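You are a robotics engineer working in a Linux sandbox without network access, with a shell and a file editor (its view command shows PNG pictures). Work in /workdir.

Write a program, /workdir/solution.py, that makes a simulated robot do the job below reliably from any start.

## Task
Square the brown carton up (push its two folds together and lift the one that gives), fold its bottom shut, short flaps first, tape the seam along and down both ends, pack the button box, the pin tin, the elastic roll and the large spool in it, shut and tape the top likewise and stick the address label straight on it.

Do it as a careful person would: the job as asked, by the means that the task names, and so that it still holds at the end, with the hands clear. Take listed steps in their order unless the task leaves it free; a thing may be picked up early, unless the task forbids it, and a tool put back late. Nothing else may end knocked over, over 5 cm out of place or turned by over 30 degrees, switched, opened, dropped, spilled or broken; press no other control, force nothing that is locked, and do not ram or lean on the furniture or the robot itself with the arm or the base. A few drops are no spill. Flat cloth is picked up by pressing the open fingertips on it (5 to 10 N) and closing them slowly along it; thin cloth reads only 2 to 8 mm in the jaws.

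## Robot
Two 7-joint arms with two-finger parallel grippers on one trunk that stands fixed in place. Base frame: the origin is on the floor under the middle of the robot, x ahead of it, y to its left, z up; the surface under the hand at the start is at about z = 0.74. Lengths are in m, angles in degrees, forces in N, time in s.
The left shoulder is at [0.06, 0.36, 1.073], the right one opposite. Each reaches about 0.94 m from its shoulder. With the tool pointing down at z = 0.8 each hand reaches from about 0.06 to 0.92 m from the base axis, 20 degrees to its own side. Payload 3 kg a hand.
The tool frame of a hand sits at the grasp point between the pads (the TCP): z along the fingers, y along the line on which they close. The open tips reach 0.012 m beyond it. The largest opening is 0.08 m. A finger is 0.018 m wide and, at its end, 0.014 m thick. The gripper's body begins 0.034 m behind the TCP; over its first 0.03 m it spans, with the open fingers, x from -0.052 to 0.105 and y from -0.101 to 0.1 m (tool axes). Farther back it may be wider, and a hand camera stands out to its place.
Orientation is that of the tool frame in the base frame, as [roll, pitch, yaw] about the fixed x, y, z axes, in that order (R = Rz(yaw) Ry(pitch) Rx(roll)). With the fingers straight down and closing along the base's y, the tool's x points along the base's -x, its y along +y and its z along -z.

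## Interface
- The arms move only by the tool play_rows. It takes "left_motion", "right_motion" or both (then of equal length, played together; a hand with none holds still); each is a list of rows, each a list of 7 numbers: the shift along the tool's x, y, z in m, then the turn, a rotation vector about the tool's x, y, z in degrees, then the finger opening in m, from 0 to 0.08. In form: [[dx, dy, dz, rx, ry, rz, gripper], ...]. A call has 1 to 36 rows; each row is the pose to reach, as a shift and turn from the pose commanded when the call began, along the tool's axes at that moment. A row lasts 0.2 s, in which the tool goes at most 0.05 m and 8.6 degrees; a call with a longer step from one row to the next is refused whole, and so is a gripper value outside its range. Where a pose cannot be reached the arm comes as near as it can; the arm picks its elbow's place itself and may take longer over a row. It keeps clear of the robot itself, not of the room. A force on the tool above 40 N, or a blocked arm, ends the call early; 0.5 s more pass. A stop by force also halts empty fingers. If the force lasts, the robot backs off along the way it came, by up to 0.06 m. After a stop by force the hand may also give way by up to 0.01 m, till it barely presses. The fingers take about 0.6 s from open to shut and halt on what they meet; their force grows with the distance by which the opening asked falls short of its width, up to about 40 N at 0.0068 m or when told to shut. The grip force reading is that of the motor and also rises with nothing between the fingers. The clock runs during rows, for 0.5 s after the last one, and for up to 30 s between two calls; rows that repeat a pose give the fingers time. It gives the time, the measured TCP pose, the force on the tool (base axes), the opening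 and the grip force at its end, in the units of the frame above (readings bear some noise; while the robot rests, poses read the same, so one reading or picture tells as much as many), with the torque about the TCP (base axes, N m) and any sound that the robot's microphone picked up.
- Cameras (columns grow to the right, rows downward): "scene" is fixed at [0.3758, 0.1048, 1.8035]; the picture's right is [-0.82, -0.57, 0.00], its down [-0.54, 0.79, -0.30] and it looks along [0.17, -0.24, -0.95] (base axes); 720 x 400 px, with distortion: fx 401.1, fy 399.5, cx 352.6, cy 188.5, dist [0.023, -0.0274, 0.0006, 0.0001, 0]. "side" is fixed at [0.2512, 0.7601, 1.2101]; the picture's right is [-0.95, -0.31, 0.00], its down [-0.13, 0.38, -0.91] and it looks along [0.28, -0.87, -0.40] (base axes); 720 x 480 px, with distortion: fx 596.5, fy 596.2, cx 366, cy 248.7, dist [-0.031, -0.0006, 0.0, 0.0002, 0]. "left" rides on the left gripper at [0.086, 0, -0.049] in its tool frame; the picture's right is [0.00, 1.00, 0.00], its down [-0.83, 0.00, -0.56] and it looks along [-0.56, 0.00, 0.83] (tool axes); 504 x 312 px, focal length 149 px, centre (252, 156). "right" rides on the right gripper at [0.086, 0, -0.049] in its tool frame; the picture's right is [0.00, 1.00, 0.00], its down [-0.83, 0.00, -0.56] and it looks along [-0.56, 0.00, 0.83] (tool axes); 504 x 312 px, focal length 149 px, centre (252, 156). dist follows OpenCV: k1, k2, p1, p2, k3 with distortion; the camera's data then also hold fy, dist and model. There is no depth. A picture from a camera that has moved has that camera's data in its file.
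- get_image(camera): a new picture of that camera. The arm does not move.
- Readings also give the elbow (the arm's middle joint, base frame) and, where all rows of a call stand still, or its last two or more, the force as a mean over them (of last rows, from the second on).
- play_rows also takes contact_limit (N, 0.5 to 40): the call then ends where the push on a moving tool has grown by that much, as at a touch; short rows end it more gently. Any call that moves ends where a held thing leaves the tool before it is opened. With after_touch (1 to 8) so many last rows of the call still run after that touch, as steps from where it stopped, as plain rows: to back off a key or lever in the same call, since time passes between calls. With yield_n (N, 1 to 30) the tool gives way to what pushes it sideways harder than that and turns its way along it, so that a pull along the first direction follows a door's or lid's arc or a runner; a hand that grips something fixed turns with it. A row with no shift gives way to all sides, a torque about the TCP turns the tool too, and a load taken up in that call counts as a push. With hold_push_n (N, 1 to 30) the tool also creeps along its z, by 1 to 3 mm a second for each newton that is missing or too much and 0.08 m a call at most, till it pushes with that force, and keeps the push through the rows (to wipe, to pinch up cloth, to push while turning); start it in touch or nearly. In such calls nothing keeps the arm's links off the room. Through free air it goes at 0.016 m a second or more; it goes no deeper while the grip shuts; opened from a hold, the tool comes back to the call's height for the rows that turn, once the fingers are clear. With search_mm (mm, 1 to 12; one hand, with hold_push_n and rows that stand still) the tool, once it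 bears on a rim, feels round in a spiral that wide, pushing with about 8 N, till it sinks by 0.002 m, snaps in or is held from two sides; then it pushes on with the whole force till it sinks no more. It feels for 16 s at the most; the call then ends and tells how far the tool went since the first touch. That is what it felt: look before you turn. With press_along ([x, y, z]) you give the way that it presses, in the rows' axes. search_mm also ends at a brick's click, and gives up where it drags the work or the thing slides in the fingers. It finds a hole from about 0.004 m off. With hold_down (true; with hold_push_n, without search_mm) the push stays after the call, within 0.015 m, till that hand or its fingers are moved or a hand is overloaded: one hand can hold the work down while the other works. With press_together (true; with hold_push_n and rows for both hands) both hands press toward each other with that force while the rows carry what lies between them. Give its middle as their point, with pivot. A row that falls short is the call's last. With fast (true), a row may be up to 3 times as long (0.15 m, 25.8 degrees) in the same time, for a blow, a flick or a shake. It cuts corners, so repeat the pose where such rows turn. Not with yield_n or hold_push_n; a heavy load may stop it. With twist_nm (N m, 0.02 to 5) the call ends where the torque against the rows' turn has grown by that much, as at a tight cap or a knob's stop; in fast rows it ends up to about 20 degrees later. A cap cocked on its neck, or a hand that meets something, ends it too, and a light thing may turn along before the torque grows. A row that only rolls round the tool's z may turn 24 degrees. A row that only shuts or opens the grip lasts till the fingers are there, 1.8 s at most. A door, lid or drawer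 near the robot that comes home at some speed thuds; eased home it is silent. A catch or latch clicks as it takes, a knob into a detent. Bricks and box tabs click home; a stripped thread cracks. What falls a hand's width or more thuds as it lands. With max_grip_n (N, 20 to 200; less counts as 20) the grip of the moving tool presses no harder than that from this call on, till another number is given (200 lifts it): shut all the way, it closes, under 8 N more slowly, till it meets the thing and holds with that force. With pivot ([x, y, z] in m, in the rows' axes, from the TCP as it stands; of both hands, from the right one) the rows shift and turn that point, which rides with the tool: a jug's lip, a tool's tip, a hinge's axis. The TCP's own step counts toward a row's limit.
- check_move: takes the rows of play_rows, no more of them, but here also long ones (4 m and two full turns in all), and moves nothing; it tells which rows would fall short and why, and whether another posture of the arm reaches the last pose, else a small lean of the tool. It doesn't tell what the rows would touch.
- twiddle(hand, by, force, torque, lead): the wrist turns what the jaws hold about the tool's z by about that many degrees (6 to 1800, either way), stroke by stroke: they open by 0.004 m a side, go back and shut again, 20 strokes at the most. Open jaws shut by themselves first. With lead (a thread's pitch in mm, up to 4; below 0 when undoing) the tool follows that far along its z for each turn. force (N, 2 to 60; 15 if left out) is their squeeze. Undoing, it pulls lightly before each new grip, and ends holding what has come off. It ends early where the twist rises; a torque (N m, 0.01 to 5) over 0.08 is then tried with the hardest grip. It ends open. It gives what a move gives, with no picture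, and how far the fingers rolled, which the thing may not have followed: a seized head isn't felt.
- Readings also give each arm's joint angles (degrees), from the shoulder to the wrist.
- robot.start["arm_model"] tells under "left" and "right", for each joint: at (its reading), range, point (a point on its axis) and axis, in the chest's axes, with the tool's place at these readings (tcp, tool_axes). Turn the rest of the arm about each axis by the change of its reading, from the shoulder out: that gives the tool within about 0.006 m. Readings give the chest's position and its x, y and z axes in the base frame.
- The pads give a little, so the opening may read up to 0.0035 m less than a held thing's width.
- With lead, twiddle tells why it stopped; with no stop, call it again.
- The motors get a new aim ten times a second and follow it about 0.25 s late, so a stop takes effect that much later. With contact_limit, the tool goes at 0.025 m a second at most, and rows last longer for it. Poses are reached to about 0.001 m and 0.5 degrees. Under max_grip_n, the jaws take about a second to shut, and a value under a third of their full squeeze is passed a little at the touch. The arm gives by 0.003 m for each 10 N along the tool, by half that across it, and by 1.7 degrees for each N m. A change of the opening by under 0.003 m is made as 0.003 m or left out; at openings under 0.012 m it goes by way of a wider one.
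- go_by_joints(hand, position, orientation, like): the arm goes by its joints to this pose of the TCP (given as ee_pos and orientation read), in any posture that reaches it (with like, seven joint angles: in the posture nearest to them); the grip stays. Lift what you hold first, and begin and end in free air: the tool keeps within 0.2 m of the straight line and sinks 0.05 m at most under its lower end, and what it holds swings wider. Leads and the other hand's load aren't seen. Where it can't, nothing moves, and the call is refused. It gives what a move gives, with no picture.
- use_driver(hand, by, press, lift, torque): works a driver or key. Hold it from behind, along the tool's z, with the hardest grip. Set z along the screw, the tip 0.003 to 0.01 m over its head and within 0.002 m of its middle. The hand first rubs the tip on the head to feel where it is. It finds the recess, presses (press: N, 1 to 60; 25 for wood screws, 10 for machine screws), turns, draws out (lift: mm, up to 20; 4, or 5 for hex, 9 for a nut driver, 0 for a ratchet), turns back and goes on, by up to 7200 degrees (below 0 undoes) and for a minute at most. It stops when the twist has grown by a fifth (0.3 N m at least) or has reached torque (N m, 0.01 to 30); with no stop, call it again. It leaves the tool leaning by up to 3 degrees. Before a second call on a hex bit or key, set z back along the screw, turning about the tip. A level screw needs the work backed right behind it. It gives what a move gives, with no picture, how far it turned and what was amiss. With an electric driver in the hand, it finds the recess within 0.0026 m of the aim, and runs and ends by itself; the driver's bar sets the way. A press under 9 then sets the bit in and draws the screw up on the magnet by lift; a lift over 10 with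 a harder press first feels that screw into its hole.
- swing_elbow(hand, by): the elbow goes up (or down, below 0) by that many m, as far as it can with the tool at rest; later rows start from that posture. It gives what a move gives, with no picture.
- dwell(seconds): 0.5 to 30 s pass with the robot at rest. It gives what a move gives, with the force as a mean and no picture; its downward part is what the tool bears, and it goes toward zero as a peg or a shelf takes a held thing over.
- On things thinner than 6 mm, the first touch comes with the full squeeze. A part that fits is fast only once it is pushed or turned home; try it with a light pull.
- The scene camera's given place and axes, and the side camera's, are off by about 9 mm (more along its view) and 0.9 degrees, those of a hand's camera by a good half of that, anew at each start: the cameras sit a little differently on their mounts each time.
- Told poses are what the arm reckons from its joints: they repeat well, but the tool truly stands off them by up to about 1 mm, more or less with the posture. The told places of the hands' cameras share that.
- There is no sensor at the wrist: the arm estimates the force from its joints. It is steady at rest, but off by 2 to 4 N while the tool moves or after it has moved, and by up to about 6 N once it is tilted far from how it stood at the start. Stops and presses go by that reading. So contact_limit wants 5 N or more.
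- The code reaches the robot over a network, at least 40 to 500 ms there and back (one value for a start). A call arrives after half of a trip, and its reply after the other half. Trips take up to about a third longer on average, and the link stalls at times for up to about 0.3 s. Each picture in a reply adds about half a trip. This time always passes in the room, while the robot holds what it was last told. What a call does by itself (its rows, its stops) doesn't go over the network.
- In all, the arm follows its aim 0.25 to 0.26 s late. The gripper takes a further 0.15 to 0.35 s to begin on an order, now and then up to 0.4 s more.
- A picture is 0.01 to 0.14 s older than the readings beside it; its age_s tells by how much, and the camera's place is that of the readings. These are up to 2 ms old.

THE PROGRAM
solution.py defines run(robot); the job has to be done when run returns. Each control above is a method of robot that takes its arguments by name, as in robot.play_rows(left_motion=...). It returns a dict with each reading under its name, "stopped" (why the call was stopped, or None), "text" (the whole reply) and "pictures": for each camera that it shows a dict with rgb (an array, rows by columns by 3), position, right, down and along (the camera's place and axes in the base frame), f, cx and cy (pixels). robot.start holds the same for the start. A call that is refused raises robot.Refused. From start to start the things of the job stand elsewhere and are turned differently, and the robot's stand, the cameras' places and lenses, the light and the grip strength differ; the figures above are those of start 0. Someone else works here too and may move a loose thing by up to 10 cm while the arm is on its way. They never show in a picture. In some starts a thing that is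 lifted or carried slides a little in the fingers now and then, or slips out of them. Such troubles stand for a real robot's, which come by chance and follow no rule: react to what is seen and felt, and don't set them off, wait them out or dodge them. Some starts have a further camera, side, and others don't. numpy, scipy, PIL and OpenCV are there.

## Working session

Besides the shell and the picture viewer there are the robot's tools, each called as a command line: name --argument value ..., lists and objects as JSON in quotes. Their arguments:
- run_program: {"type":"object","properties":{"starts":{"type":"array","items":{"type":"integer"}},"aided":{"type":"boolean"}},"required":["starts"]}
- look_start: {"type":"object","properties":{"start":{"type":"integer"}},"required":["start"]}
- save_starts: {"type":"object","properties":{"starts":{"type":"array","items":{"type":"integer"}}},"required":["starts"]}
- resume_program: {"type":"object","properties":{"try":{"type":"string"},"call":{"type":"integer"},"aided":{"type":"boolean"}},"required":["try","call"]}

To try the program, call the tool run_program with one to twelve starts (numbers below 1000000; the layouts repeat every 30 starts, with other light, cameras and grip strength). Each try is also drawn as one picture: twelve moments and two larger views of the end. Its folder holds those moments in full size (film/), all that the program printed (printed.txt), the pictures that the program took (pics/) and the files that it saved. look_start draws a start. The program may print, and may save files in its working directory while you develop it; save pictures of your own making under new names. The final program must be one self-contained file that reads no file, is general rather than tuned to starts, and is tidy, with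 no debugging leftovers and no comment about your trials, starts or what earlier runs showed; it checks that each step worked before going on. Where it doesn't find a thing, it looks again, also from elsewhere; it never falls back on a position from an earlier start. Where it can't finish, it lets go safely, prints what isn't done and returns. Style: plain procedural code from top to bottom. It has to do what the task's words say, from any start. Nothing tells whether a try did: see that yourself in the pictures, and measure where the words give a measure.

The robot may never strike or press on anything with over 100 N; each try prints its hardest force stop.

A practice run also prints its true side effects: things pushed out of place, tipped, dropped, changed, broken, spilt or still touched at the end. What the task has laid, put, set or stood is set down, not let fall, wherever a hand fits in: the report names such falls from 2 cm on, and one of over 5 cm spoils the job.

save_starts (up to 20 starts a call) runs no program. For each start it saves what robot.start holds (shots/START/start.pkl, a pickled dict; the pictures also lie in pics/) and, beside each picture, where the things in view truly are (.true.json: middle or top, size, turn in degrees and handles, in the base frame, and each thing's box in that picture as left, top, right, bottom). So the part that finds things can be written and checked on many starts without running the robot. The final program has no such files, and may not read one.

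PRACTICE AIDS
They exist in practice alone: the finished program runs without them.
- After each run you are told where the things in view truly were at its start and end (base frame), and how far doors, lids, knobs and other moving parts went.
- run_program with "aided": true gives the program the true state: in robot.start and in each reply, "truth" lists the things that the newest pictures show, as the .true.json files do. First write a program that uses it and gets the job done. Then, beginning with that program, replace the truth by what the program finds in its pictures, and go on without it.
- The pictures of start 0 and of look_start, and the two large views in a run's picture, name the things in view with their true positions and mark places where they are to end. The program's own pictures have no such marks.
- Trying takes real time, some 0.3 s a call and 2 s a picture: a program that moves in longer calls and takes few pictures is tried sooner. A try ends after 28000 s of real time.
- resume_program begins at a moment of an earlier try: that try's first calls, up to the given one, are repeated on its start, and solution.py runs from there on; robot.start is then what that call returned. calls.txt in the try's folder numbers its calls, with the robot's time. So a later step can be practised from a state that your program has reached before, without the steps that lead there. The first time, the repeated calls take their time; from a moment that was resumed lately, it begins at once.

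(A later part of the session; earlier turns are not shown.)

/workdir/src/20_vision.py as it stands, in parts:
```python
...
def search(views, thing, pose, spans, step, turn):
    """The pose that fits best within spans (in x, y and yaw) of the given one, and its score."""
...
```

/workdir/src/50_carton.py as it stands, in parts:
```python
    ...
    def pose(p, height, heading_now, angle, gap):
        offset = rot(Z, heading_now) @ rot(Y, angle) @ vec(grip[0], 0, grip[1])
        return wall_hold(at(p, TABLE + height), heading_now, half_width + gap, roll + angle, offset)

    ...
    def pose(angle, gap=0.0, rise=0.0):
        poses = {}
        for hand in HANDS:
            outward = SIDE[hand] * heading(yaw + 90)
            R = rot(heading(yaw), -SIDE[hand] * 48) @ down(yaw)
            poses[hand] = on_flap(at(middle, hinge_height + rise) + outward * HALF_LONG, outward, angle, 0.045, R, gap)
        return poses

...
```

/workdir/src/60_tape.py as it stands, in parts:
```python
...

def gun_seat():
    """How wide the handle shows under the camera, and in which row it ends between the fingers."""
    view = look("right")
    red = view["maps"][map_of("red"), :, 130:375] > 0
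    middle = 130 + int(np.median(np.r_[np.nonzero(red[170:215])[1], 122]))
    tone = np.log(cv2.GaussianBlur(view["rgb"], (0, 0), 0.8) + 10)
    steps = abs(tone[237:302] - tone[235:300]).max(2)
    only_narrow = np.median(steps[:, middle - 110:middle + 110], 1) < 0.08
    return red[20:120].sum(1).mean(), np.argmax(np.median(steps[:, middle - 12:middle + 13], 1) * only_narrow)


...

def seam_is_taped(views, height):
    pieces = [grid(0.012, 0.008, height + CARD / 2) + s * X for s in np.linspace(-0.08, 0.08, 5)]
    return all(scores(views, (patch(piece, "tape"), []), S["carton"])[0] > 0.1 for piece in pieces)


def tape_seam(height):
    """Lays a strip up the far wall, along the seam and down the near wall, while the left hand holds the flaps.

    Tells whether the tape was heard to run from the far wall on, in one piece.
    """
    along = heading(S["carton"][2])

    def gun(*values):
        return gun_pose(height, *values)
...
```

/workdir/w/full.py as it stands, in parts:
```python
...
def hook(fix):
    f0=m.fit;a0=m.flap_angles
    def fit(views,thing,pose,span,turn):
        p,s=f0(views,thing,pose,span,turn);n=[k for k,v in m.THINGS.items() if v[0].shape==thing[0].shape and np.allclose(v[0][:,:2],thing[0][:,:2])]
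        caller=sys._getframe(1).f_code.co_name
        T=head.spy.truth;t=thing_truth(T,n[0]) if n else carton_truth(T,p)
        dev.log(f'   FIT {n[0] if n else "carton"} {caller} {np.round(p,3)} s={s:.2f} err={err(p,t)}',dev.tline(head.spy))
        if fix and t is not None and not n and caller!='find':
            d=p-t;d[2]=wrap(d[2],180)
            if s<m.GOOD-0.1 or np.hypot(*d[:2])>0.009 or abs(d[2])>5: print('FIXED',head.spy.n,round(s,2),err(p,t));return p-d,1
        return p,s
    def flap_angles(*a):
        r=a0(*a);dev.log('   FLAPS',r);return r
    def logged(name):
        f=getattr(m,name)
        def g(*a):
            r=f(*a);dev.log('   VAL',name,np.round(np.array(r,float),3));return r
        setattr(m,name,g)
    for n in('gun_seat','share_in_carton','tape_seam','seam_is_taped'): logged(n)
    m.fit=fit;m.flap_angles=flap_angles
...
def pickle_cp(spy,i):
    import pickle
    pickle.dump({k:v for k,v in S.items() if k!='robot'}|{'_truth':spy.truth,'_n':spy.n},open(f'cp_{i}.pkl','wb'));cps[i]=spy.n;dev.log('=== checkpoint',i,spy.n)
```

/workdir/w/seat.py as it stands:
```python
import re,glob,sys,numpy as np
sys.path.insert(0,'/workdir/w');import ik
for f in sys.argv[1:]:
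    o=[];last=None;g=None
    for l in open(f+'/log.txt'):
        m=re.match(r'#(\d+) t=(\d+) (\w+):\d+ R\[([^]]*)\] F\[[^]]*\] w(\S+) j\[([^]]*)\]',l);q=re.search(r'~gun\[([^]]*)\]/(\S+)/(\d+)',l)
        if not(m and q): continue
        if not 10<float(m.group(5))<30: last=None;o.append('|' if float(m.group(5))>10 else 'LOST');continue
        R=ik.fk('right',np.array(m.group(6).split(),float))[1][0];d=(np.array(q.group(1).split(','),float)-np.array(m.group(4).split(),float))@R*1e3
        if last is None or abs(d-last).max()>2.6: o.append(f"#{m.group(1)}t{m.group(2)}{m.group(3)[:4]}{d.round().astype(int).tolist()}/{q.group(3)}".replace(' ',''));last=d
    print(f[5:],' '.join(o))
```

run_program --starts '[32,33,39,46,47,49,50,51]' --aided true

```text
start 32: the program ran to its end; ended at 1078 s after 511 calls; force stops 0; side effects: button box was let fall 3 cm into its place; pin tin was let fall 3 cm into its place; elastic roll was let fall 3 cm into its place; picture: runs/090_start32/film.png
truly, at the start (base frame, m): brown carton middle [0.66, -0.128, 0.742], turned -76.0 degrees; button box middle [0.71, 0.101, 0.76], turned 95.0 degrees; brown carton inside top [0.617, -0.139, 0.813], turned -76.0 degrees; pin tin middle [0.706, 0.205, 0.758], turned 87.0 degrees; elastic roll middle [0.622, 0.098, 0.76], turned 92.0 degrees; large spool middle [0.618, 0.202, 0.776], turned 92.0 degrees; address label middle [0.836, 0.106, 0.815], turned -79.0 degrees; brown carton front bottom flap middle [0.577, -0.149, 0.742], turned to 0.0 degrees (shut 90.0, open 0.0); brown carton back bottom flap middle [0.609, -0.285, 0.751], turned to 0.0 degrees (shut 90.0, open 0.0); brown carton left bottom flap middle [0.573, -0.118, 0.748], turned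 to 0.0 degrees (shut 90.0, open 0.0); brown carton left wall middle [0.653, -0.099, 0.748], turned to 2.0 degrees (shut 90.0, open 0.0); brown carton back wall middle [0.693, -0.264, 0.751], turned to 178.0 degrees (shut 90.0, open 0.0); notions board middle [0.664, 0.151, 0.744], turned 92.0 degrees; brown carton left top flap middle [0.734, -0.08, 0.748], turned to 0.0 degrees (shut 90.0, open 0.0); brown carton front top flap middle [0.744, -0.108, 0.742], turned to 0.0 degrees (shut 90.0, open 0.0); brown carton back top flap middle [0.777, -0.244, 0.751], turned to 0.0 degrees (shut 90.0, open 0.0)
truly, at the end (base frame, m): brown carton middle [0.633, -0.135, 0.792], turned -4.0 degrees; button box middle [0.688, -0.198, 0.759], turned 179.0 degrees; brown carton inside top [0.628, -0.206, 0.748], turned -4.0 degrees; pin tin middle [0.572, -0.179, 0.757], turned 174.0 degrees; elastic roll middle [0.624, -0.22, 0.755], turned 98.0 degrees; large spool middle [0.627, -0.158, 0.771], turned 89.0 degrees; address label middle [0.637, -0.208, 0.845], turned -93.0 degrees; notions board middle [0.664, 0.151, 0.744], turned 92.0 degrees; red tape gun middle [0.727, -0.455, 0.769], turned 13.0 degrees; brown carton back top flap middle [0.627, -0.242, 0.843], turned to 90.2 degrees (shut 90.0, open 0.0); brown carton front top flap middle [0.63, -0.17, 0.843], turned to 90.3 degrees (shut 90.0, open 0.0); brown carton back wall middle [0.625, -0.278, 0.792], turned to 90.6 degrees (shut 90.0, open 0.0); brown carton left top flap middle [0.563, -0.202, 0.839], turned to 90.0 degrees (shut 90.0, open 0.0); orange shorts middle [0.825, -0.694, 0.782], its own corners (two of the hem, then the upper outer ends) [[0.777, -0.667, 0.741], [0.812, -0.751, 0.741], [0.863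, -0.719, 0.744], [0.862, -0.669, 0.741]], the middle of its top edge [0.899, -0.675, 0.742], 19% lying open; label feeder middle [0.862, 0.11, 0.777], turned -79.0 degrees; brown carton right top flap middle [0.695, -0.211, 0.839], turned to 90.0 degrees (shut 90.0, open 0.0)
truly, parts that move: brown carton front bottom flap turns from 90 (shut) to 0 (open) degrees: 0 at the start, 0 to 90.4 on the way, 90 at the end; brown carton back bottom flap turns from 90 (shut) to 0 (open) degrees: 0 at the start, -0.6 to 90.4 on the way, 90 at the end; brown carton left bottom flap turns from 90 (shut) to 0 (open) degrees: 0 at the start, 0 to 149.6 on the way, 89.7 at the end; brown carton left wall turns from 90 (shut) to 0 (open) degrees: 2 at the start, 2 to 134.8 on the way, 89.4 at the end; brown carton back wall turns from 90 (shut) to 0 (open) degrees: 178 at the start, 45.2 to 178 on the way, 90.6 at the end; brown carton left top flap turns from 90 (shut) to 0 (open) degrees: 0 at the start, 0 to 146.1 on the way, 90 at the end; brown carton front top flap turns from 90 (shut) to 0 (open) degrees: 0 at the start, -153.5 to 90.3 on the way, 90.3 at the end; brown carton back top flap turns from 90 (shut) to 0 (open) degrees: 0 at the start, -147.7 to 90.4 on the way, 90.2 at the end
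cps {1: 15, 2: 47, 3: 60, 4: 110, 5: 165, 6: 186, 7: 280, 8: 314, 9: 363, 10: 479, 11: 511} t=1078

start 33: the program ran to its end; ended at 550 s after 274 calls; force stops 0; side effects: button box was let fall 2 cm into its place; pin tin was let fall 4 cm into its place; picture: runs/090_start33/film.png
truly, at the start (base frame, m): brown carton middle [0.576, -0.046, 0.742], turned -81.0 degrees; button box middle [0.533, 0.181, 0.76], turned 63.0 degrees; brown carton inside top [0.532, -0.052, 0.813], turned -81.0 degrees; pin tin middle [0.586, 0.271, 0.758], turned 55.0 degrees; elastic roll middle [0.458, 0.226, 0.76], turned 60.0 degrees; large spool middle [0.51, 0.315, 0.776], turned 60.0 degrees; address label middle [0.735, 0.158, 0.815], turned -95.0 degrees; notions board middle [0.522, 0.248, 0.744], turned 60.0 degrees; brown carton back wall middle [0.597, -0.184, 0.751], turned to 178.0 degrees (shut 90.0, open 0.0); brown carton back top flap middle [0.682, -0.171, 0.751], turned to 0.0 degrees (shut 90.0, open 0.0); brown carton back bottom flap middle [0.512, -0.197, 0.751], turned to 0.0 degrees (shut 90.0, open 0.0); brown carton left wall middle [0.571, -0.016, 0.748], turned to 2.0 degrees (shut 90.0, open 0.0); brown carton left bottom flap middle [0.49, -0.028, 0.748], turned to 0.0 degrees (shut 90.0, open 0.0); brown carton front top flap middle [0.661, -0.032, 0.742], turned to 0.0 degrees (shut 90.0, open 0.0); brown carton left top flap middle [0.653, -0.003, 0.748], turned to 0.0 degrees (shut 90.0, open 0.0); brown carton front bottom flap middle [0.49, -0.059, 0.742], turned to 0.0 degrees (shut 90.0, open 0.0)
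truly, at the end (base frame, m): brown carton middle [0.499, -0.076, 0.792], turned 0.0 degrees; button box middle [0.559, -0.136, 0.759], turned -179.0 degrees; brown carton inside top [0.5, -0.148, 0.748], turned 0.0 degrees; pin tin middle [0.443, -0.136, 0.757], turned -180.0 degrees; elastic roll middle [0.458, 0.226, 0.76], turned 60.0 degrees; large spool middle [0.51, 0.315, 0.776], turned 59.0 degrees; address label middle [0.735, 0.158, 0.815], turned -95.0 degrees; brown carton right top flap middle [0.602, -0.147, 0.875], turned to -0.0 degrees (shut 90.0, open 0.0); brown carton back top flap middle [0.502, -0.255, 0.846], turned to -85.5 degrees (shut 90.0, open 0.0); brown carton left top flap middle [0.399, -0.149, 0.875], turned to 0.1 degrees (shut 90.0, open 0.0); brown carton back wall middle [0.502, -0.22, 0.792], turned to 90.8 degrees (shut 90.0, open 0.0); brown carton front top flap middle [0.499, -0.04, 0.842], turned to -91.3 degrees (shut 90.0, open 0.0); brown carton right wall middle [0.602, -0.148, 0.792], turned to 89.2 degrees (shut 90.0, open 0.0); brown carton left wall middle [0.399, -0.149, 0.792], turned to 89.2 degrees (shut 90.0, open 0.0); brown carton right bottom flap middle [0.567, -0.148, 0.746], turned to 89.9 degrees (shut 90.0, open 0.0); brown carton back bottom flap middle [0.502, -0.184, 0.742], turned to 90.0 degrees (shut 90.0, open 0.0)
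truly, parts that move: brown carton back wall turns from 90 (shut) to 0 (open) degrees: 178 at the start, 45 to 178 on the way, 90.8 at the end; brown carton back top flap turns from 90 (shut) to 0 (open) degrees: 0 at the start, -147.5 to 1.9 on the way, -85.5 at the end; brown carton back bottom flap turns from 90 (shut) to 0 (open) degrees: 0 at the start, -0.4 to 90.4 on the way, 90 at the end; brown carton left wall turns from 90 (shut) to 0 (open) degrees: 2 at the start, 2 to 135 on the way, 89.2 at the end; brown carton left bottom flap turns from 90 (shut) to 0 (open) degrees: 0 at the start, 0 to 149.5 on the way, 89.9 at the end; brown carton front top flap turns from 90 (shut) to 0 (open) degrees: 0 at the start, -157.2 to 1.7 on the way, -91.3 at the end; brown carton left top flap turns from 90 (shut) to 0 (open) degrees: 0 at the start, 0 to 0.1 on the way, 0.1 at the end; brown carton front bottom flap turns from 90 (shut) to 0 (open) degrees: 0 at the start, -0.1 to 90.4 on the way, 90.2 at the end
TROUBLE in packing call 272 : the pin tin is not to be seen ['pack_all:1583', 'pack:1410', 'look_around:871']
cps {1: 15, 2: 48, 3: 61, 4: 111, 5: 177, 6: 198} t=548

start 39: the program ran to its end; ended at 1123 s after 548 calls; force stops 0; side effects: button box was let fall 4 cm into its place; pin tin was let fall 2 cm into its place; elastic roll was let fall 3 cm into its place; picture: runs/090_start39/film.png
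truly, at the start (base frame, m): brown carton middle [0.658, -0.248, 0.742], turned -107.0 degrees; button box middle [0.596, 0.102, 0.76], turned -87.0 degrees; brown carton inside top [0.615, -0.235, 0.813], turned -107.0 degrees; pin tin middle [0.596, -0.002, 0.758], turned -95.0 degrees; elastic roll middle [0.684, 0.102, 0.76], turned -90.0 degrees; large spool middle [0.684, -0.002, 0.776], turned -90.0 degrees; address label middle [0.833, 0.016, 0.815], turned -76.0 degrees; grey cardigan middle [0.845, 0.259, 0.768], its own corners (two of the hem, then the upper outer ends) [[0.853, 0.333, 0.743], [0.915, 0.18, 0.743], [0.844, 0.204, 0.745], [0.788, 0.261, 0.742]], the middle of its top edge [0.903, 0.286, 0.742], 16% lying open; notions board middle [0.64, 0.05, 0.744], turned -90.0 degrees; brown carton back bottom flap middle [0.534, -0.357, 0.751], turned to 0.0 degrees (shut 90.0, open 0.0); brown carton right bottom flap middle [0.529, -0.387, 0.744], turned to -0.0 degrees (shut 90.0, open 0.0); brown carton back wall middle [0.617, -0.382, 0.751], turned to 178.0 degrees (shut 90.0, open 0.0); label feeder middle [0.858, 0.022, 0.777], turned -76.0 degrees; brown carton front bottom flap middle [0.575, -0.223, 0.742], turned to 0.0 degrees (shut 90.0, open 0.0); brown carton left bottom flap middle [0.588, -0.195, 0.748], turned to 0.0 degrees (shut 90.0, open 0.0); brown carton back top flap middle [0.699, -0.407, 0.751], turned to 0.0 degrees (shut 90.0, open 0.0)
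truly, at the end (base frame, m): brown carton middle [0.641, -0.138, 0.792], turned -5.0 degrees; button box middle [0.688, -0.231, 0.759], turned 173.0 degrees; brown carton inside top [0.634, -0.209, 0.748], turned -5.0 degrees; pin tin middle [0.571, -0.222, 0.757], turned -6.0 degrees; large spool middle [0.623, -0.245, 0.771], turned -94.0 degrees; address label middle [0.643, -0.212, 0.845], turned -95.0 degrees; notions board middle [0.64, 0.05, 0.744], turned -90.0 degrees; red tape gun middle [0.722, -0.577, 0.769], turned 0.0 degrees; brown carton front top flap middle [0.637, -0.173, 0.843], turned to 90.3 degrees (shut 90.0, open 0.0); brown carton back top flap middle [0.631, -0.246, 0.843], turned to 90.2 degrees (shut 90.0, open 0.0); brown carton back wall middle [0.628, -0.281, 0.792], turned to 90.2 degrees (shut 90.0, open 0.0); brown carton left top flap middle [0.568, -0.203, 0.839], turned to 89.9 degrees (shut 90.0, open 0.0); brown carton left wall middle [0.533, -0.2, 0.792], turned to 89.8 degrees (shut 90.0, open 0.0); brown carton right top flap middle [0.7, -0.216, 0.839], turned to 89.9 degrees (shut 90.0, open 0.0); grey cardigan middle [0.845, 0.259, 0.768], its own corners (two of the hem, then the upper outer ends) [[0.853, 0.333, 0.743], [0.915, 0.18, 0.743], [0.844, 0.204, 0.745], [0.788, 0.261, 0.742]], the middle of its top edge [0.903, 0.286, 0.742], 16% lying open; label feeder middle [0.859, 0.022, 0.777], turned -76.0 degrees
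truly, parts that move: brown carton back bottom flap turns from 90 (shut) to 0 (open) degrees: 0 at the start, -0.2 to 90.4 on the way, 90 at the end; brown carton right bottom flap turns from 90 (shut) to 0 (open) degrees: -0 at the start, -0 to 150 on the way, 89.7 at the end; brown carton back wall turns from 90 (shut) to 0 (open) degrees: 178 at the start, 46.3 to 178 on the way, 90.2 at the end; brown carton front bottom flap turns from 90 (shut) to 0 (open) degrees: 0 at the start, -0.2 to 90.4 on the way, 90 at the end; brown carton left bottom flap turns from 90 (shut) to 0 (open) degrees: 0 at the start, 0 to 151.1 on the way, 89.7 at the end; brown carton back top flap turns from 90 (shut) to 0 (open) degrees: 0 at the start, -151.3 to 90.3 on the way, 90.2 at the end; brown carton left wall turns from 90 (shut) to 0 (open) degrees: 2 at the start, 2 to 133.7 on the way, 89.8 at the end; brown carton front top flap turns from 90 (shut) to 0 (open) degrees: 0 at the start, -150.8 to 90.4 on the way, 90.3 at the end
cps {1: 15, 2: 48, 3: 62, 4: 113, 5: 182, 6: 203, 7: 323, 8: 357, 9: 407, 10: 516, 11: 548} t=1123

start 46: the program ran to its end; ended at 1063 s after 468 calls; force stops 0; side effects: button box was let fall 4 cm into its place; pin tin was let fall 4 cm into its place; elastic roll was let fall 4 cm into its place; picture: runs/090_start46/film.png
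truly, at the start (base frame, m): brown carton middle [0.622, -0.071, 0.742], turned -116.0 degrees; button box middle [0.612, 0.222, 0.76], turned 171.0 degrees; brown carton inside top [0.582, -0.051, 0.813], turned -116.0 degrees; pin tin middle [0.511, 0.244, 0.758], turned 163.0 degrees; elastic roll middle [0.593, 0.136, 0.76], turned 168.0 degrees; large spool middle [0.492, 0.159, 0.776], turned 168.0 degrees; address label middle [0.725, 0.176, 0.815], turned -95.0 degrees; brown carton back wall middle [0.561, -0.197, 0.751], turned to 178.0 degrees (shut 90.0, open 0.0); brown carton back bottom flap middle [0.483, -0.159, 0.751], turned to 0.0 degrees (shut 90.0, open 0.0); brown carton right bottom flap middle [0.474, -0.188, 0.744], turned to -0.0 degrees (shut 90.0, open 0.0); brown carton back top flap middle [0.639, -0.234, 0.751], turned to 0.0 degrees (shut 90.0, open 0.0); brown carton front bottom flap middle [0.544, -0.033, 0.742], turned to 0.0 degrees (shut 90.0, open 0.0); brown carton left wall middle [0.635, -0.043, 0.748], turned to 2.0 degrees (shut 90.0, open 0.0); brown carton left bottom flap middle [0.561, -0.008, 0.748], turned to 0.0 degrees (shut 90.0, open 0.0); brown carton front top flap middle [0.699, -0.108, 0.742], turned to 0.0 degrees (shut 90.0, open 0.0); red tape gun middle [0.626, -0.417, 0.769], turned 9.0 degrees
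truly, at the end (base frame, m): brown carton middle [0.569, -0.149, 0.792], turned 9.0 degrees; button box middle [0.642, -0.194, 0.759], turned -168.0 degrees; brown carton inside top [0.58, -0.22, 0.748], turned 9.0 degrees; pin tin middle [0.518, -0.213, 0.757], turned -173.0 degrees; elastic roll middle [0.588, -0.241, 0.755], turned 131.0 degrees; large spool middle [0.572, -0.191, 0.771], turned 179.0 degrees; address label middle [0.58, -0.22, 0.845], turned -81.0 degrees; notions board middle [0.552, 0.19, 0.744], turned 168.0 degrees; red tape gun middle [0.626, -0.417, 0.769], turned 9.0 degrees; orange shorts middle [0.725, -0.644, 0.782], its own corners (two of the hem, then the upper outer ends) [[0.677, -0.617, 0.741], [0.712, -0.701, 0.741], [0.763, -0.669, 0.744], [0.762, -0.619, 0.741]], the middle of its top edge [0.799, -0.625, 0.742], 19% lying open; label feeder middle [0.75, 0.174, 0.777], turned -95.0 degrees; brown carton front top flap middle [0.574, -0.184, 0.843], turned to 90.3 degrees (shut 90.0, open 0.0); brown carton back top flap middle [0.588, -0.255, 0.843], turned to 90.2 degrees (shut 90.0, open 0.0); brown carton back wall middle [0.593, -0.291, 0.792], turned to 91.4 degrees (shut 90.0, open 0.0); brown carton left top flap middle [0.516, -0.229, 0.839], turned to 90.0 degrees (shut 90.0, open 0.0); brown carton right top flap middle [0.647, -0.211, 0.839], turned to 90.0 degrees (shut 90.0, open 0.0)
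truly, parts that move: brown carton back wall turns from 90 (shut) to 0 (open) degrees: 178 at the start, 46 to 178 on the way, 91.4 at the end; brown carton back bottom flap turns from 90 (shut) to 0 (open) degrees: 0 at the start, -0.6 to 90.4 on the way, 90 at the end; brown carton right bottom flap turns from 90 (shut) to 0 (open) degrees: -0 at the start, -0 to 151.4 on the way, 89.7 at the end; brown carton back top flap turns from 90 (shut) to 0 (open) degrees: 0 at the start, -154.7 to 90.4 on the way, 90.2 at the end; brown carton front bottom flap turns from 90 (shut) to 0 (open) degrees: 0 at the start, 0 to 90.4 on the way, 90 at the end; brown carton left wall turns from 90 (shut) to 0 (open) degrees: 2 at the start, 2 to 134 on the way, 88.6 at the end; brown carton left bottom flap turns from 90 (shut) to 0 (open) degrees: 0 at the start, 0 to 150.1 on the way, 89.7 at the end; brown carton front top flap turns from 90 (shut) to 0 (open) degrees: 0 at the start, -150.1 to 90.4 on the way, 90.3 at the end
cps {1: 15, 2: 48, 3: 61, 4: 115, 5: 165, 6: 186, 7: 288, 8: 322, 9: 373, 10: 436, 11: 468} t=1061

start 47: the program ran to its end; ended at 910 s after 435 calls; force stops 0; side effects: button box was let fall 4 cm into its place; pin tin was let fall 4 cm into its place; elastic roll was let fall 4 cm into its place; picture: runs/090_start47/film.png
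truly, at the start (base frame, m): brown carton middle [0.6, -0.191, 0.742], turned -111.0 degrees; button box middle [0.505, 0.238, 0.76], turned -110.0 degrees; brown carton inside top [0.558, -0.175, 0.813], turned -111.0 degrees; pin tin middle [0.465, 0.142, 0.758], turned -118.0 degrees; elastic roll middle [0.587, 0.204, 0.76], turned -113.0 degrees; large spool middle [0.546, 0.108, 0.776], turned -113.0 degrees; address label middle [0.708, 0.047, 0.815], turned -108.0 degrees; notions board middle [0.526, 0.173, 0.744], turned -113.0 degrees; brown carton back bottom flap middle [0.469, -0.291, 0.751], turned to 0.0 degrees (shut 90.0, open 0.0); brown carton back wall middle [0.549, -0.322, 0.751], turned to 178.0 degrees (shut 90.0, open 0.0); brown carton right bottom flap middle [0.461, -0.32, 0.744], turned to -0.0 degrees (shut 90.0, open 0.0); brown carton front bottom flap middle [0.519, -0.16, 0.742], turned to 0.0 degrees (shut 90.0, open 0.0); brown carton left bottom flap middle [0.533, -0.134, 0.748], turned to 0.0 degrees (shut 90.0, open 0.0); grey cardigan middle [0.745, 0.309, 0.768], its own corners (two of the hem, then the upper outer ends) [[0.753, 0.383, 0.743], [0.815, 0.23, 0.743], [0.744, 0.255, 0.745], [0.688, 0.311, 0.742]], the middle of its top edge [0.802, 0.337, 0.742], 16% lying open; brown carton left wall middle [0.61, -0.163, 0.748], turned to 2.0 degrees (shut 90.0, open 0.0); brown carton back top flap middle [0.63, -0.353, 0.751], turned to 0.0 degrees (shut 90.0, open 0.0)
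truly, at the end (base frame, m): brown carton middle [0.574, -0.147, 0.792], turned 11.0 degrees; button box middle [0.644, -0.19, 0.759], turned 12.0 degrees; brown carton inside top [0.588, -0.218, 0.748], turned 11.0 degrees; pin tin middle [0.526, -0.21, 0.757], turned -169.0 degrees; elastic roll middle [0.593, -0.237, 0.755], turned -106.0 degrees; large spool middle [0.58, -0.172, 0.771], turned -93.0 degrees; address label middle [0.587, -0.219, 0.845], turned -79.0 degrees; red tape gun middle [0.613, -0.544, 0.769], turned 13.0 degrees; notions board middle [0.526, 0.173, 0.744], turned -113.0 degrees; label feeder middle [0.733, 0.039, 0.777], turned -108.0 degrees; brown carton front top flap middle [0.581, -0.182, 0.843], turned to 90.3 degrees (shut 90.0, open 0.0); brown carton back top flap middle [0.597, -0.253, 0.843], turned to 90.2 degrees (shut 90.0, open 0.0); orange shorts middle [0.725, -0.744, 0.782], its own corners (two of the hem, then the upper outer ends) [[0.677, -0.717, 0.741], [0.712, -0.801, 0.741], [0.763, -0.769, 0.744], [0.762, -0.719, 0.741]], the middle of its top edge [0.799, -0.725, 0.742], 19% lying open; brown carton back wall middle [0.604, -0.288, 0.792], turned to 91.3 degrees (shut 90.0, open 0.0); brown carton left top flap middle [0.524, -0.229, 0.839], turned to 90.0 degrees (shut 90.0, open 0.0); grey cardigan middle [0.745, 0.309, 0.768], its own corners (two of the hem, then the upper outer ends) [[0.753, 0.383, 0.743], [0.815, 0.23, 0.743], [0.744, 0.255, 0.745], [0.688, 0.311, 0.742]], the middle of its top edge [0.802, 0.337, 0.742], 16% lying open
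truly, parts that move: brown carton back bottom flap turns from 90 (shut) to 0 (open) degrees: 0 at the start, -0.6 to 90.4 on the way, 90 at the end; brown carton back wall turns from 90 (shut) to 0 (open) degrees: 178 at the start, 45 to 178 on the way, 91.3 at the end; brown carton right bottom flap turns from 90 (shut) to 0 (open) degrees: -0 at the start, -0 to 154 on the way, 89.7 at the end; brown carton front bottom flap turns from 90 (shut) to 0 (open) degrees: 0 at the start, -0.1 to 90.4 on the way, 90 at the end; brown carton left bottom flap turns from 90 (shut) to 0 (open) degrees: 0 at the start, 0 to 149.6 on the way, 89.7 at the end; brown carton left wall turns from 90 (shut) to 0 (open) degrees: 2 at the start, 2 to 135 on the way, 88.7 at the end; brown carton back top flap turns from 90 (shut) to 0 (open) degrees: 0 at the start, -153.4 to 90.3 on the way, 90.2 at the end; brown carton front top flap turns from 90 (shut) to 0 (open) degrees: 0 at the start, -151.8 to 90.3 on the way, 90.3 at the end
cps {1: 15, 2: 48, 3: 61, 4: 114, 5: 165, 6: 186, 7: 269, 8: 303, 9: 354, 10: 403, 11: 435} t=910

start 49: the program ran to its end; ended at 996 s after 466 calls; force stops 0; side effects: np label is still touched; button box was let fall 4 cm into its place; pin tin was let fall 3 cm into its place; elastic roll was let fall 3 cm into its place; picture: runs/090_start49/film.png
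truly, at the start (base frame, m): brown carton middle [0.636, -0.137, 0.742], turned -84.0 degrees; button box middle [0.596, 0.202, 0.76], turned -87.0 degrees; brown carton inside top [0.591, -0.141, 0.813], turned -84.0 degrees; pin tin middle [0.596, 0.098, 0.758], turned -95.0 degrees; elastic roll middle [0.684, 0.202, 0.76], turned -90.0 degrees; large spool middle [0.684, 0.098, 0.776], turned -90.0 degrees; address label middle [0.833, 0.18, 0.815], turned -116.0 degrees; notions board middle [0.64, 0.15, 0.744], turned -90.0 degrees; brown carton back wall middle [0.65, -0.276, 0.751], turned to 178.0 degrees (shut 90.0, open 0.0); brown carton back bottom flap middle [0.564, -0.284, 0.751], turned to 0.0 degrees (shut 90.0, open 0.0); brown carton right wall middle [0.653, -0.306, 0.744], turned to 2.0 degrees (shut 90.0, open 0.0); brown carton right bottom flap middle [0.571, -0.314, 0.744], turned to -0.0 degrees (shut 90.0, open 0.0); brown carton back top flap middle [0.736, -0.267, 0.751], turned to 0.0 degrees (shut 90.0, open 0.0); brown carton right top flap middle [0.735, -0.298, 0.744], turned to -0.0 degrees (shut 90.0, open 0.0); brown carton front bottom flap middle [0.55, -0.145, 0.742], turned to 0.0 degrees (shut 90.0, open 0.0); brown carton left wall middle [0.633, -0.107, 0.748], turned to 2.0 degrees (shut 90.0, open 0.0)
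truly, at the end (base frame, m): brown carton middle [0.631, -0.138, 0.792], turned -7.0 degrees; button box middle [0.685, -0.208, 0.759], turned -5.0 degrees; brown carton inside top [0.622, -0.209, 0.748], turned -7.0 degrees; pin tin middle [0.568, -0.191, 0.757], turned 172.0 degrees; elastic roll middle [0.621, -0.233, 0.756], turned -103.0 degrees; large spool middle [0.627, -0.186, 0.772], turned -96.0 degrees; address label middle [0.703, -0.114, 0.95], turned -100.0 degrees; brown carton front top flap middle [0.627, -0.173, 0.843], turned to 90.3 degrees (shut 90.0, open 0.0); brown carton right top flap middle [0.69, -0.218, 0.839], turned to 90.0 degrees (shut 90.0, open 0.0); brown carton left top flap middle [0.559, -0.2, 0.839], turned to 90.0 degrees (shut 90.0, open 0.0); brown carton back top flap middle [0.623, -0.245, 0.843], turned to 90.2 degrees (shut 90.0, open 0.0); brown carton right wall middle [0.726, -0.222, 0.792], turned to 87.9 degrees (shut 90.0, open 0.0); brown carton left wall middle [0.524, -0.197, 0.792], turned to 87.9 degrees (shut 90.0, open 0.0); brown carton front bottom flap middle [0.627, -0.173, 0.742], turned to 90.0 degrees (shut 90.0, open 0.0); brown carton back wall middle [0.618, -0.281, 0.792], turned to 92.1 degrees (shut 90.0, open 0.0); brown carton right bottom flap middle [0.69, -0.218, 0.745], turned to 89.7 degrees (shut 90.0, open 0.0)
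truly, parts that move: brown carton back wall turns from 90 (shut) to 0 (open) degrees: 178 at the start, 45.2 to 178 on the way, 92.1 at the end; brown carton back bottom flap turns from 90 (shut) to 0 (open) degrees: 0 at the start, -0.4 to 90.4 on the way, 90 at the end; brown carton right wall turns from 90 (shut) to 0 (open) degrees: 2 at the start, 2 to 134.8 on the way, 87.9 at the end; brown carton right bottom flap turns from 90 (shut) to 0 (open) degrees: -0 at the start, -0 to 150.2 on the way, 89.7 at the end; brown carton back top flap turns from 90 (shut) to 0 (open) degrees: 0 at the start, -151.4 to 90.4 on the way, 90.2 at the end; brown carton right top flap turns from 90 (shut) to 0 (open) degrees: -0 at the start, -0 to 149.3 on the way, 90 at the end; brown carton front bottom flap turns from 90 (shut) to 0 (open) degrees: 0 at the start, 0 to 90.4 on the way, 90 at the end; brown carton left wall turns from 90 (shut) to 0 (open) degrees: 2 at the start, 2 to 134.8 on the way, 87.9 at the end
TROUBLE in labelling call 463 : a pose is out of reach ['stick_label:1597', 'lay_label:1458', 'reach:224']
cps {1: 15, 2: 47, 3: 60, 4: 110, 5: 160, 6: 181, 7: 275, 8: 310, 9: 362, 10: 450} t=996

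start 50: the program ran to its end; ended at 337 s after 166 calls; force stops 1, the hardest at 40 N; side effects: np carton front bottom is still touched; np gun is still touched; picture: runs/090_start50/film.png
truly, at the start (base frame, m): brown carton middle [0.48, -0.15, 0.742], turned -90.0 degrees; button box middle [0.508, 0.111, 0.76], turned 168.0 degrees; brown carton inside top [0.435, -0.15, 0.813], turned -90.0 degrees; pin tin middle [0.408, 0.138, 0.758], turned 160.0 degrees; elastic roll middle [0.486, 0.026, 0.76], turned 165.0 degrees; large spool middle [0.386, 0.053, 0.776], turned 165.0 degrees; address label middle [0.619, 0.07, 0.815], turned -90.0 degrees; brown carton back top flap middle [0.566, -0.29, 0.751], turned to 0.0 degrees (shut 90.0, open 0.0); carton leaflet middle [0.85, -0.27, 0.873], turned -90.0 degrees; brown carton back wall middle [0.48, -0.29, 0.751], turned to 178.0 degrees (shut 90.0, open 0.0); grey cardigan middle [0.645, 0.309, 0.768], its own corners (two of the hem, then the upper outer ends) [[0.653, 0.383, 0.743], [0.715, 0.23, 0.743], [0.644, 0.254, 0.745], [0.588, 0.311, 0.742]], the middle of its top edge [0.703, 0.336, 0.742], 16% lying open; brown carton front top flap middle [0.566, -0.15, 0.742], turned to 0.0 degrees (shut 90.0, open 0.0); label feeder middle [0.645, 0.07, 0.777], turned -90.0 degrees; brown carton left top flap middle [0.562, -0.12, 0.748], turned to 0.0 degrees (shut 90.0, open 0.0); notions board middle [0.447, 0.082, 0.744], turned 165.0 degrees; red tape gun middle [0.51, -0.52, 0.769], turned 10.0 degrees
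truly, at the end (base frame, m): brown carton middle [0.52, -0.132, 0.861], turned -169.0 degrees; button box middle [0.508, 0.111, 0.76], turned 168.0 degrees; brown carton inside top [0.534, -0.202, 0.906], turned -169.0 degrees; pin tin middle [0.408, 0.138, 0.758], turned 160.0 degrees; elastic roll middle [0.486, 0.026, 0.76], turned 165.0 degrees; large spool middle [0.386, 0.053, 0.776], turned 165.0 degrees; address label middle [0.619, 0.07, 0.815], turned -90.0 degrees; brown carton front bottom flap middle [0.527, -0.167, 0.912], turned to 90.5 degrees (shut 90.0, open 0.0); red tape gun middle [0.572, -0.195, 1.074], turned 15.0 degrees; brown carton left bottom flap middle [0.597, -0.19, 0.906], turned to 93.1 degrees (shut 90.0, open 0.0); brown carton back bottom flap middle [0.538, -0.238, 0.912], turned to 90.6 degrees (shut 90.0, open 0.0); brown carton right bottom flap middle [0.467, -0.215, 0.905], turned to 94.8 degrees (shut 90.0, open 0.0); brown carton left wall middle [0.633, -0.184, 0.861], turned to 88.8 degrees (shut 90.0, open 0.0); brown carton right wall middle [0.432, -0.222, 0.861], turned to 88.8 degrees (shut 90.0, open 0.0); brown carton back wall middle [0.544, -0.273, 0.861], turned to 91.2 degrees (shut 90.0, open 0.0); brown carton front top flap middle [0.52, -0.131, 0.775], turned to -0.8 degrees (shut 90.0, open 0.0)
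truly, parts that move: brown carton back top flap turns from 90 (shut) to 0 (open) degrees: 0 at the start, -0.1 to 2.7 on the way, 2 at the end; brown carton back wall turns from 90 (shut) to 0 (open) degrees: 178 at the start, 45 to 178 on the way, 91.2 at the end; brown carton front top flap turns from 90 (shut) to 0 (open) degrees: 0 at the start, -1.4 to 1.1 on the way, -0.8 at the end; brown carton left top flap turns from 90 (shut) to 0 (open) degrees: 0 at the start, 0 to 0 on the way, 0 at the end; brown carton back bottom flap turns from 90 (shut) to 0 (open) degrees: 0 at the start, -0.5 to 90.6 on the way, 90.6 at the end; brown carton front bottom flap turns from 90 (shut) to 0 (open) degrees: 0 at the start, -0.1 to 90.5 on the way, 90.5 at the end; brown carton left bottom flap turns from 90 (shut) to 0 (open) degrees: 0 at the start, 0 to 150.2 on the way, 93.1 at the end; brown carton left wall turns from 90 (shut) to 0 (open) degrees: 2 at the start, 2 to 135 on the way, 88.8 at the end
TROUBLE in taping its bottom call 164 : stopped in row 6 (left hand): the force on the tool passed its limit at 40 N (the readings are from after the stop); the commanded pose is now the measured one ['<lambda>:1620', 'tape_shut:1554', 'g:39']
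cps {1: 15, 2: 48, 3: 61, 4: 112} t=336

start 51: the program ran to its end; ended at 674 s after 296 calls; force stops 1, the hardest at 44 N; side effects: np carton front top is still touched; button box was let fall 3 cm into its place; pin tin was let fall 3 cm into its place; elastic roll was let fall 3 cm into its place; picture: runs/090_start51/film.png
truly, at the start (base frame, m): brown carton middle [0.609, -0.282, 0.742], turned -71.0 degrees; button box middle [0.496, 0.052, 0.76], turned -87.0 degrees; brown carton inside top [0.566, -0.296, 0.813], turned -71.0 degrees; pin tin middle [0.496, -0.052, 0.758], turned -95.0 degrees; elastic roll middle [0.584, 0.052, 0.76], turned -90.0 degrees; large spool middle [0.584, -0.052, 0.776], turned -90.0 degrees; address label middle [0.7, -0.041, 0.815], turned -78.0 degrees; brown carton back bottom flap middle [0.572, -0.442, 0.751], turned to 0.0 degrees (shut 90.0, open 0.0); brown carton front bottom flap middle [0.527, -0.31, 0.742], turned to 0.0 degrees (shut 90.0, open 0.0); brown carton left bottom flap middle [0.521, -0.28, 0.748], turned to 0.0 degrees (shut 90.0, open 0.0); notions board middle [0.54, 0.0, 0.744], turned -90.0 degrees; brown carton back wall middle [0.654, -0.414, 0.751], turned to 178.0 degrees (shut 90.0, open 0.0); brown carton left wall middle [0.599, -0.253, 0.748], turned to 2.0 degrees (shut 90.0, open 0.0); brown carton back top flap middle [0.736, -0.386, 0.751], turned to 0.0 degrees (shut 90.0, open 0.0); brown carton left top flap middle [0.677, -0.227, 0.748], turned to 0.0 degrees (shut 90.0, open 0.0); brown carton front top flap middle [0.69, -0.254, 0.742], turned to 0.0 degrees (shut 90.0, open 0.0)
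truly, at the end (base frame, m): brown carton middle [0.482, -0.216, 0.793], turned 1.0 degrees; button box middle [0.545, -0.273, 0.76], turned 3.0 degrees; brown carton inside top [0.484, -0.288, 0.748], turned 1.0 degrees; pin tin middle [0.422, -0.274, 0.758], turned -178.0 degrees; elastic roll middle [0.482, -0.309, 0.756], turned -89.0 degrees; large spool middle [0.482, -0.262, 0.772], turned -43.0 degrees; address label middle [0.7, -0.041, 0.815], turned -78.0 degrees; brown carton front top flap middle [0.482, -0.226, 0.878], turned to 15.0 degrees (shut 90.0, open 0.0); brown carton right top flap middle [0.587, -0.286, 0.875], turned to -0.1 degrees (shut 90.0, open 0.0); brown carton back top flap middle [0.489, -0.368, 0.878], turned to -12.5 degrees (shut 90.0, open 0.0); brown carton left top flap middle [0.384, -0.291, 0.875], turned to 0.2 degrees (shut 90.0, open 0.0); brown carton right wall middle [0.587, -0.286, 0.793], turned to 88.4 degrees (shut 90.0, open 0.0); brown carton back wall middle [0.489, -0.36, 0.792], turned to 91.6 degrees (shut 90.0, open 0.0); brown carton front bottom flap middle [0.483, -0.252, 0.742], turned to 90.1 degrees (shut 90.0, open 0.0); brown carton right bottom flap middle [0.551, -0.287, 0.746], turned to 89.8 degrees (shut 90.0, open 0.0); brown carton left wall middle [0.383, -0.291, 0.793], turned to 88.4 degrees (shut 90.0, open 0.0)
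truly, parts that move: brown carton back bottom flap turns from 90 (shut) to 0 (open) degrees: 0 at the start, -0.1 to 90.5 on the way, 89.8 at the end; brown carton front bottom flap turns from 90 (shut) to 0 (open) degrees: 0 at the start, -0.1 to 90.4 on the way, 90.1 at the end; brown carton left bottom flap turns from 90 (shut) to 0 (open) degrees: 0 at the start, 0 to 157.7 on the way, 89.8 at the end; brown carton back wall turns from 90 (shut) to 0 (open) degrees: 178 at the start, 45 to 178 on the way, 91.6 at the end; brown carton left wall turns from 90 (shut) to 0 (open) degrees: 2 at the start, 2 to 135 on the way, 88.4 at the end; brown carton back top flap turns from 90 (shut) to 0 (open) degrees: 0 at the start, -155.4 to 25 on the way, -12.5 at the end; brown carton left top flap turns from 90 (shut) to 0 (open) degrees: 0 at the start, 0 to 0.2 on the way, 0.2 at the end; brown carton front top flap turns from 90 (shut) to 0 (open) degrees: 0 at the start, -148.7 to 15 on the way, 15 at the end
TROUBLE in standing its flaps up call 294 : stopped in row 12 (right hand): the force on the tool passed its limit at 44 N (the readings are from after the stop); the commanded pose is now the measured one ['stand_flaps_up:1590', 'raise_long_flap:1317', 'move:191']
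cps {1: 15, 2: 48, 3: 61, 4: 113, 5: 164, 6: 185, 7: 278} t=674
```

```bash
cd /workdir; cat > w/lg.py <<'E'
"""lg.py run_start a b [keep]: compact log between two calls"""
import re,sys
f,a,b=sys.argv[1].replace('.','_start'),int(sys.argv[2]),int(sys.argv[3]);keep=sys.argv[4] if len(sys.argv)>4 else ''
on=False;lastC=None
for l in open(f'/workdir/runs/{f}/log.txt'):
    m=re.match(r'#(\d+) ',l)
    if m: on=a<=int(m[1])<=b
    if not on: continue
    l=l.rstrip()
    if 'j' not in keep: l=re.sub(r' j\[[^]]*\]','',l)
    if 'e' not in keep: l=re.sub(r' e1\.\d+','',l)
    if 'f' not in keep: l=re.sub(r' [BWT][a-z]=-?\d+','',l)
    if 'FIT' in l and 'v' not in keep: continue
    l=re.sub(r'\(the readings are from after the stop\); |; the commanded pose[^C~|]*|stopped in | the commanded pose is now the measured one|, approached as far as the arm can| \(1 is at the shoulder\)| by as much as was asked','',l)
    c=re.search(r' C\[[^]]*\] \S+',l)
    if c:
        if c[0]==lastC: l=l.replace(c[0],'')
        lastC=c[0]
    l=re.sub(r'\[ +','[',l);l=re.sub(r' +\]',']',l);l=re.sub(r'(?<![\d.])0\.(\d)',r'.\1',l);l=re.sub(r' t=\d+','',l) if 't' not in keep else l
    print(' '.join(l.split())[:260])
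E
for s in 32 33 39 46 47 49 51; do echo $s $(grep -E "VAL|checkpoint (5|7|10)" runs/090_start$s/log.txt | sed -E 's/ +VAL //; s/gun_seat/g/; s/share_in_carton/sh/; s/seam_is_taped/seen/; s/tape_seam/whole/; s/=== checkpoint/||/; s/\.[0-9]+ +([0-9]+)\. *\]/,\1]/; s/\[ */[/'); done; python w/seat.py runs/090_start{32,39,46,49} | cut -c1-600
```

```text
32 g [96,36] g [99,34] whole 1.0 seen 1.0 || 5 165 sh 0.118 sh 0.057 sh 0.141 sh 0.235 || 7 280 g [93,35] g [95,34] whole 0.0 seen 1.0 g [95,35] g [101,32] whole 1.0 seen 1.0 || 10 479
33 g [113,48] g [116,47] whole 1.0 g [118,49] seen 1.0 || 5 177 sh 0.126 sh 0.024
39 g [110,46] g [114,45] whole 1.0 seen 1.0 || 5 182 sh 0.104 sh 0.0 sh 0.0 sh 0.044 sh 0.161 sh 0.232 || 7 323 g [107,43] g [110,42] whole 0.0 seen 1.0 g [109,42] g [112,41] whole 1.0 seen 1.0 || 10 516
46 g [117,45] g [121,44] whole 1.0 seen 1.0 || 5 165 sh 0.124 sh 0.0 sh 0.035 sh 0.123 sh 0.194 || 7 288 g [115,45] g [119,47] g [123,47] whole 1.0 seen 1.0 || 10 436
47 g [151,64] g [155,64] whole 1.0 seen 1.0 || 5 165 sh 0.119 sh 0.052 sh 0.128 sh 0.208 || 7 269 g [152,64] g [157,64] whole 1.0 seen 1.0 || 10 403
49 g [163,59] g [160,55] whole 1.0 seen 1.0 || 5 160 sh 0.126 sh 0.061 sh 0.12 sh 0.202 || 7 275 g [153,64] g [160,47] g [153,64] g [160,48] g [160,57] g [158,55] whole 1.0 seen 1.0 || 10 450
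51 g [122,52] g [128,51] whole 1.0 seen 1.0 || 5 164 sh 0.121 sh 0.041 sh 0.122 sh 0.215 || 7 278
090_start32 #118t245take[-36,16,-4]/0 #127t260roll[-37,18,-6]/90 #157t332put_[-36,17,-3]/1 #382t782roll[-37,20,-5]/90 #390t791roll[-37,23,-4]/90 #391t798tape[-41,18,-4]/90 #409t848put_[-39,16,-1]/3 #438t911take[-35,17,-4]/0 #471t990put_[-35,16,-1]/2
090_start39 #131t259take[-41,17,-5]/0 #141t276roll[-40,19,-2]/90 #152t296tape[-41,22,-3]/90 #156t316tape[-43,17,-3]/90 #417t823take[-40,17,-3]/0 #498t1010tape[-37,19,-2]/90
090_start46 #125t277take[-38,19,-3]/0 #147t337roll[-37,16,-3]/90 LOST #399t886take[-38,18,-4]/0
090_start49 #118t256take[-37,19,-5]/0 #139t312roll[-36,16,-6]/90 #373t801take[-36,18,-3]/0
```

```bash
cd /workdir; python w/lg.py 090.33 248 272; echo; python w/lg.py 090.49 459 463 j; echo;  python w/lg.py 090.50 162 164 je; echo; python w/lg.py 090.51 288 294 jf
```

```text
#249 close_in:889 L[.594 .28 .812] F[-1 0 -3] w79.6 C[.499,-.076,.792] 0/90
#251 take_item:1351 L[.582 .26 .799] F[-1 0 -2] w63.8
#252 take_item:1351 L[.581 .258 .797] F[0 -1 -2] w63.8
#253 take_item:1352 L[.581 .258 .768] F[-1 1 -2] w63.8
#254 take_item:1353 L[.581 .258 .768] F[-1 1 -2] w44.5 ~tin[.588,.27,.758]/56/0
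#255 let_into_carton:1370 L[.581 .259 .788] F[2 0 -2] w44.5 ~tin[.588,.27,.778]/56/0
#256 let_into_carton:1371 L[.502 .118 .906] F[0 2 -2] w44.5 ~tin[.497,.105,.896]/-111/6
#257 let_into_carton:1371 L[.47 -.14 .907] F[0 0 -4] w44.5 ~tin[.457,-.14,.897]/-179/8
#258 let_into_carton:1373 L[.456 -.136 .836] F[0 1 -3] w44.5 ~tin[.443,-.136,.827]/-179/8
#259 let_into_carton:1375 L[.456 -.137 .81] F[-1 0 -1] w44.5 !! row 10 (left hand): the force on the tool changedC[.499,-.076,.792] 0/90 ~tin[.443,-.137,.801]/-179/8
#260 let_into_carton:1381 L[.456 -.137 .81] F[-1 0 -2] w49.5 ~tin[.443,-.136,.757]/-180/0
#261 let_into_carton:1382 L[.469 -.139 .9] F[0 2 -3] w49.5
#262 share_in_carton:1388 L[.526 -.146 1.] F[-1 1 -2] w79.5
#263 share_in_carton:1388 L[.532 -.147 1.] F[-1 0 -3] w79.5
#265 share_in_carton:1390 L[.531 .053 1.] F[-1 0 -3] w79.5
VAL share_in_carton .024
#266 look_around:859 L[.531 .053 1.] F[-1 0 -3] w79.5
#267 look_around:861 L[.488 -.138 1.059] F[0 0 -2] w79.5
#269 look_around:861 L[.558 .001 1.06] F[0 0 -2] w79.5
#271 look_around:861 L[.534 -.198 1.059] F[0 2 -3] w79.5 !! left hand out of reach: row 5 (row 5: the arm is stretched; short by .017 m and .0 degrees)

#459 take_label:1437 L[.791 .199 .836] F[-3 0 -2] w58.0 j[-28 63 41 84 -139 3 3] C[.631,-.138,.792] -7/90
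#460 take_label:1438 L[.793 .197 .839] F[-1 -2 5] w.3 j[-28 63 42 83 -140 3 3] ~label[.839,.177,.836]/-116/36
#461 take_label:1440 L[.814 .187 .915] F[-2 1 -2] w.3 j[-9 50 16 79 -115 -12 1] ~label[.853,.17,.872]/-116/49
#462 take_label:1442 L[.814 .188 .996] F[-3 1 -1] w.3 j[12 45 -14 72 -113 -27 19] ~label[.853,.171,.953]/-116/48
#463 reach:224 L[.661 -.108 .995] F[-3 -1 -1] w.3 j[73 62 -60 58 -150 -33 117] !! left hand out of reach: row 8 (row 8: joint 6, 7 at its end; short by .023 m and 1.0 degrees) ~label[.703,-.114,.95]/-100/49

#162 tape_seam:1246 R[.547 -.197 1.108] F[-1 -1 2] w22.0 j[-36 10 31 125 75 98 34] e1.37 !! heard: rip, rip C[.52,-.132,.861] -169/90 ~gun[.572,-.195,1.074]/15/91
#163 tape_seam:1248 L[.525 -.143 .935] F[1 1 0] w59.7 j[-88 -37 127 114 116 50 63] e1.29 C[.52,-.131,.861] -169/90
#164 tape_seam:1250 L[.527 -.146 .93] F[1 2 4] w59.7 j[-89 -39 127 114 119 51 60] e1.29 !! row 6 (left hand): the force on the tool passed its limit at 40 N the commanded pose is now the measured one C[.52,-.132,.861] -169/90

#288 raise_long_flap:1320 R[.516 -.391 1.002] F[2 -1 0] w40.3 j[22 -11 -29 140 8 51 -13] C[.48,-.22,.792] 1/90 Bb=90 Br=90 Tb=-12 Tf=-86 Wb=92 Wl=88 Wr=88
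#289 raise_long_flap:1309 R[.512 -.144 .881] F[0 1 1] w66.2 j[43 19 -9 124 -28 59 51] Bf=90 Bl=90 Br=90 Tf=-86 Wl=88 Wr=88
#290 raise_long_flap:1310 R[.512 -.166 .846] F[-1 3 2] w66.2 j[41 21 -10 126 -30 54 52] Bb=90 Bf=90 Bl=90 Br=90 Tf=-86 Wl=88 Wr=88
#291 raise_long_flap:1311 R[.512 -.166 .846] F[-1 2 3] w39.6 j[41 21 -10 126 -30 54 52] Bb=90 Bf=90 Bl=90 Br=90 Tf=-87 Wl=88 Wr=88
#292 raise_long_flap:1312 R[.512 -.167 .88] F[0 2 -1] w13.1 j[41 17 -10 127 -29 57 51] C[.48,-.229,.794] 0/91 Bf=90 Bl=90 Br=90 Tb=-12 Tf=-66 Wl=88 Wr=88 ~box[.542,-.284,.76]/2/1 ~roll[.479,-.32,.756]/-89/1 ~spool[.479,-.272,.773]/-44/1 ~tin[.419,-.284,.758]/-
#293 raise_long_flap:1314 R[.512 -.181 .897] F[2 2 1] w4.1 j[41 14 -11 128 -30 58 50] C[.481,-.234,.793] 0/90 Bf=90 Bl=90 Br=90 Tb=-12 Tf=-47 Wl=88 Wr=88 ~box[.543,-.291,.76]/2/0 ~roll[.48,-.326,.756]/-89/0 ~spool[.48,-.279,.772]/-44/0 ~tin[.42,-.29,.758]/-179
#294 raise_long_flap:1317 R[.515 -.236 .916] F[4 -2 0] w3.2 j[22 2 -10 143 38 37 -21] !! row 12 (right hand): the force on the tool passed its limit at 44 N the commanded pose is now the measured one C[.482,-.217,.793] 1/90 Bf=90 Br=90 Tb=-12 Tf=14 Wb=92 Wl=88
```

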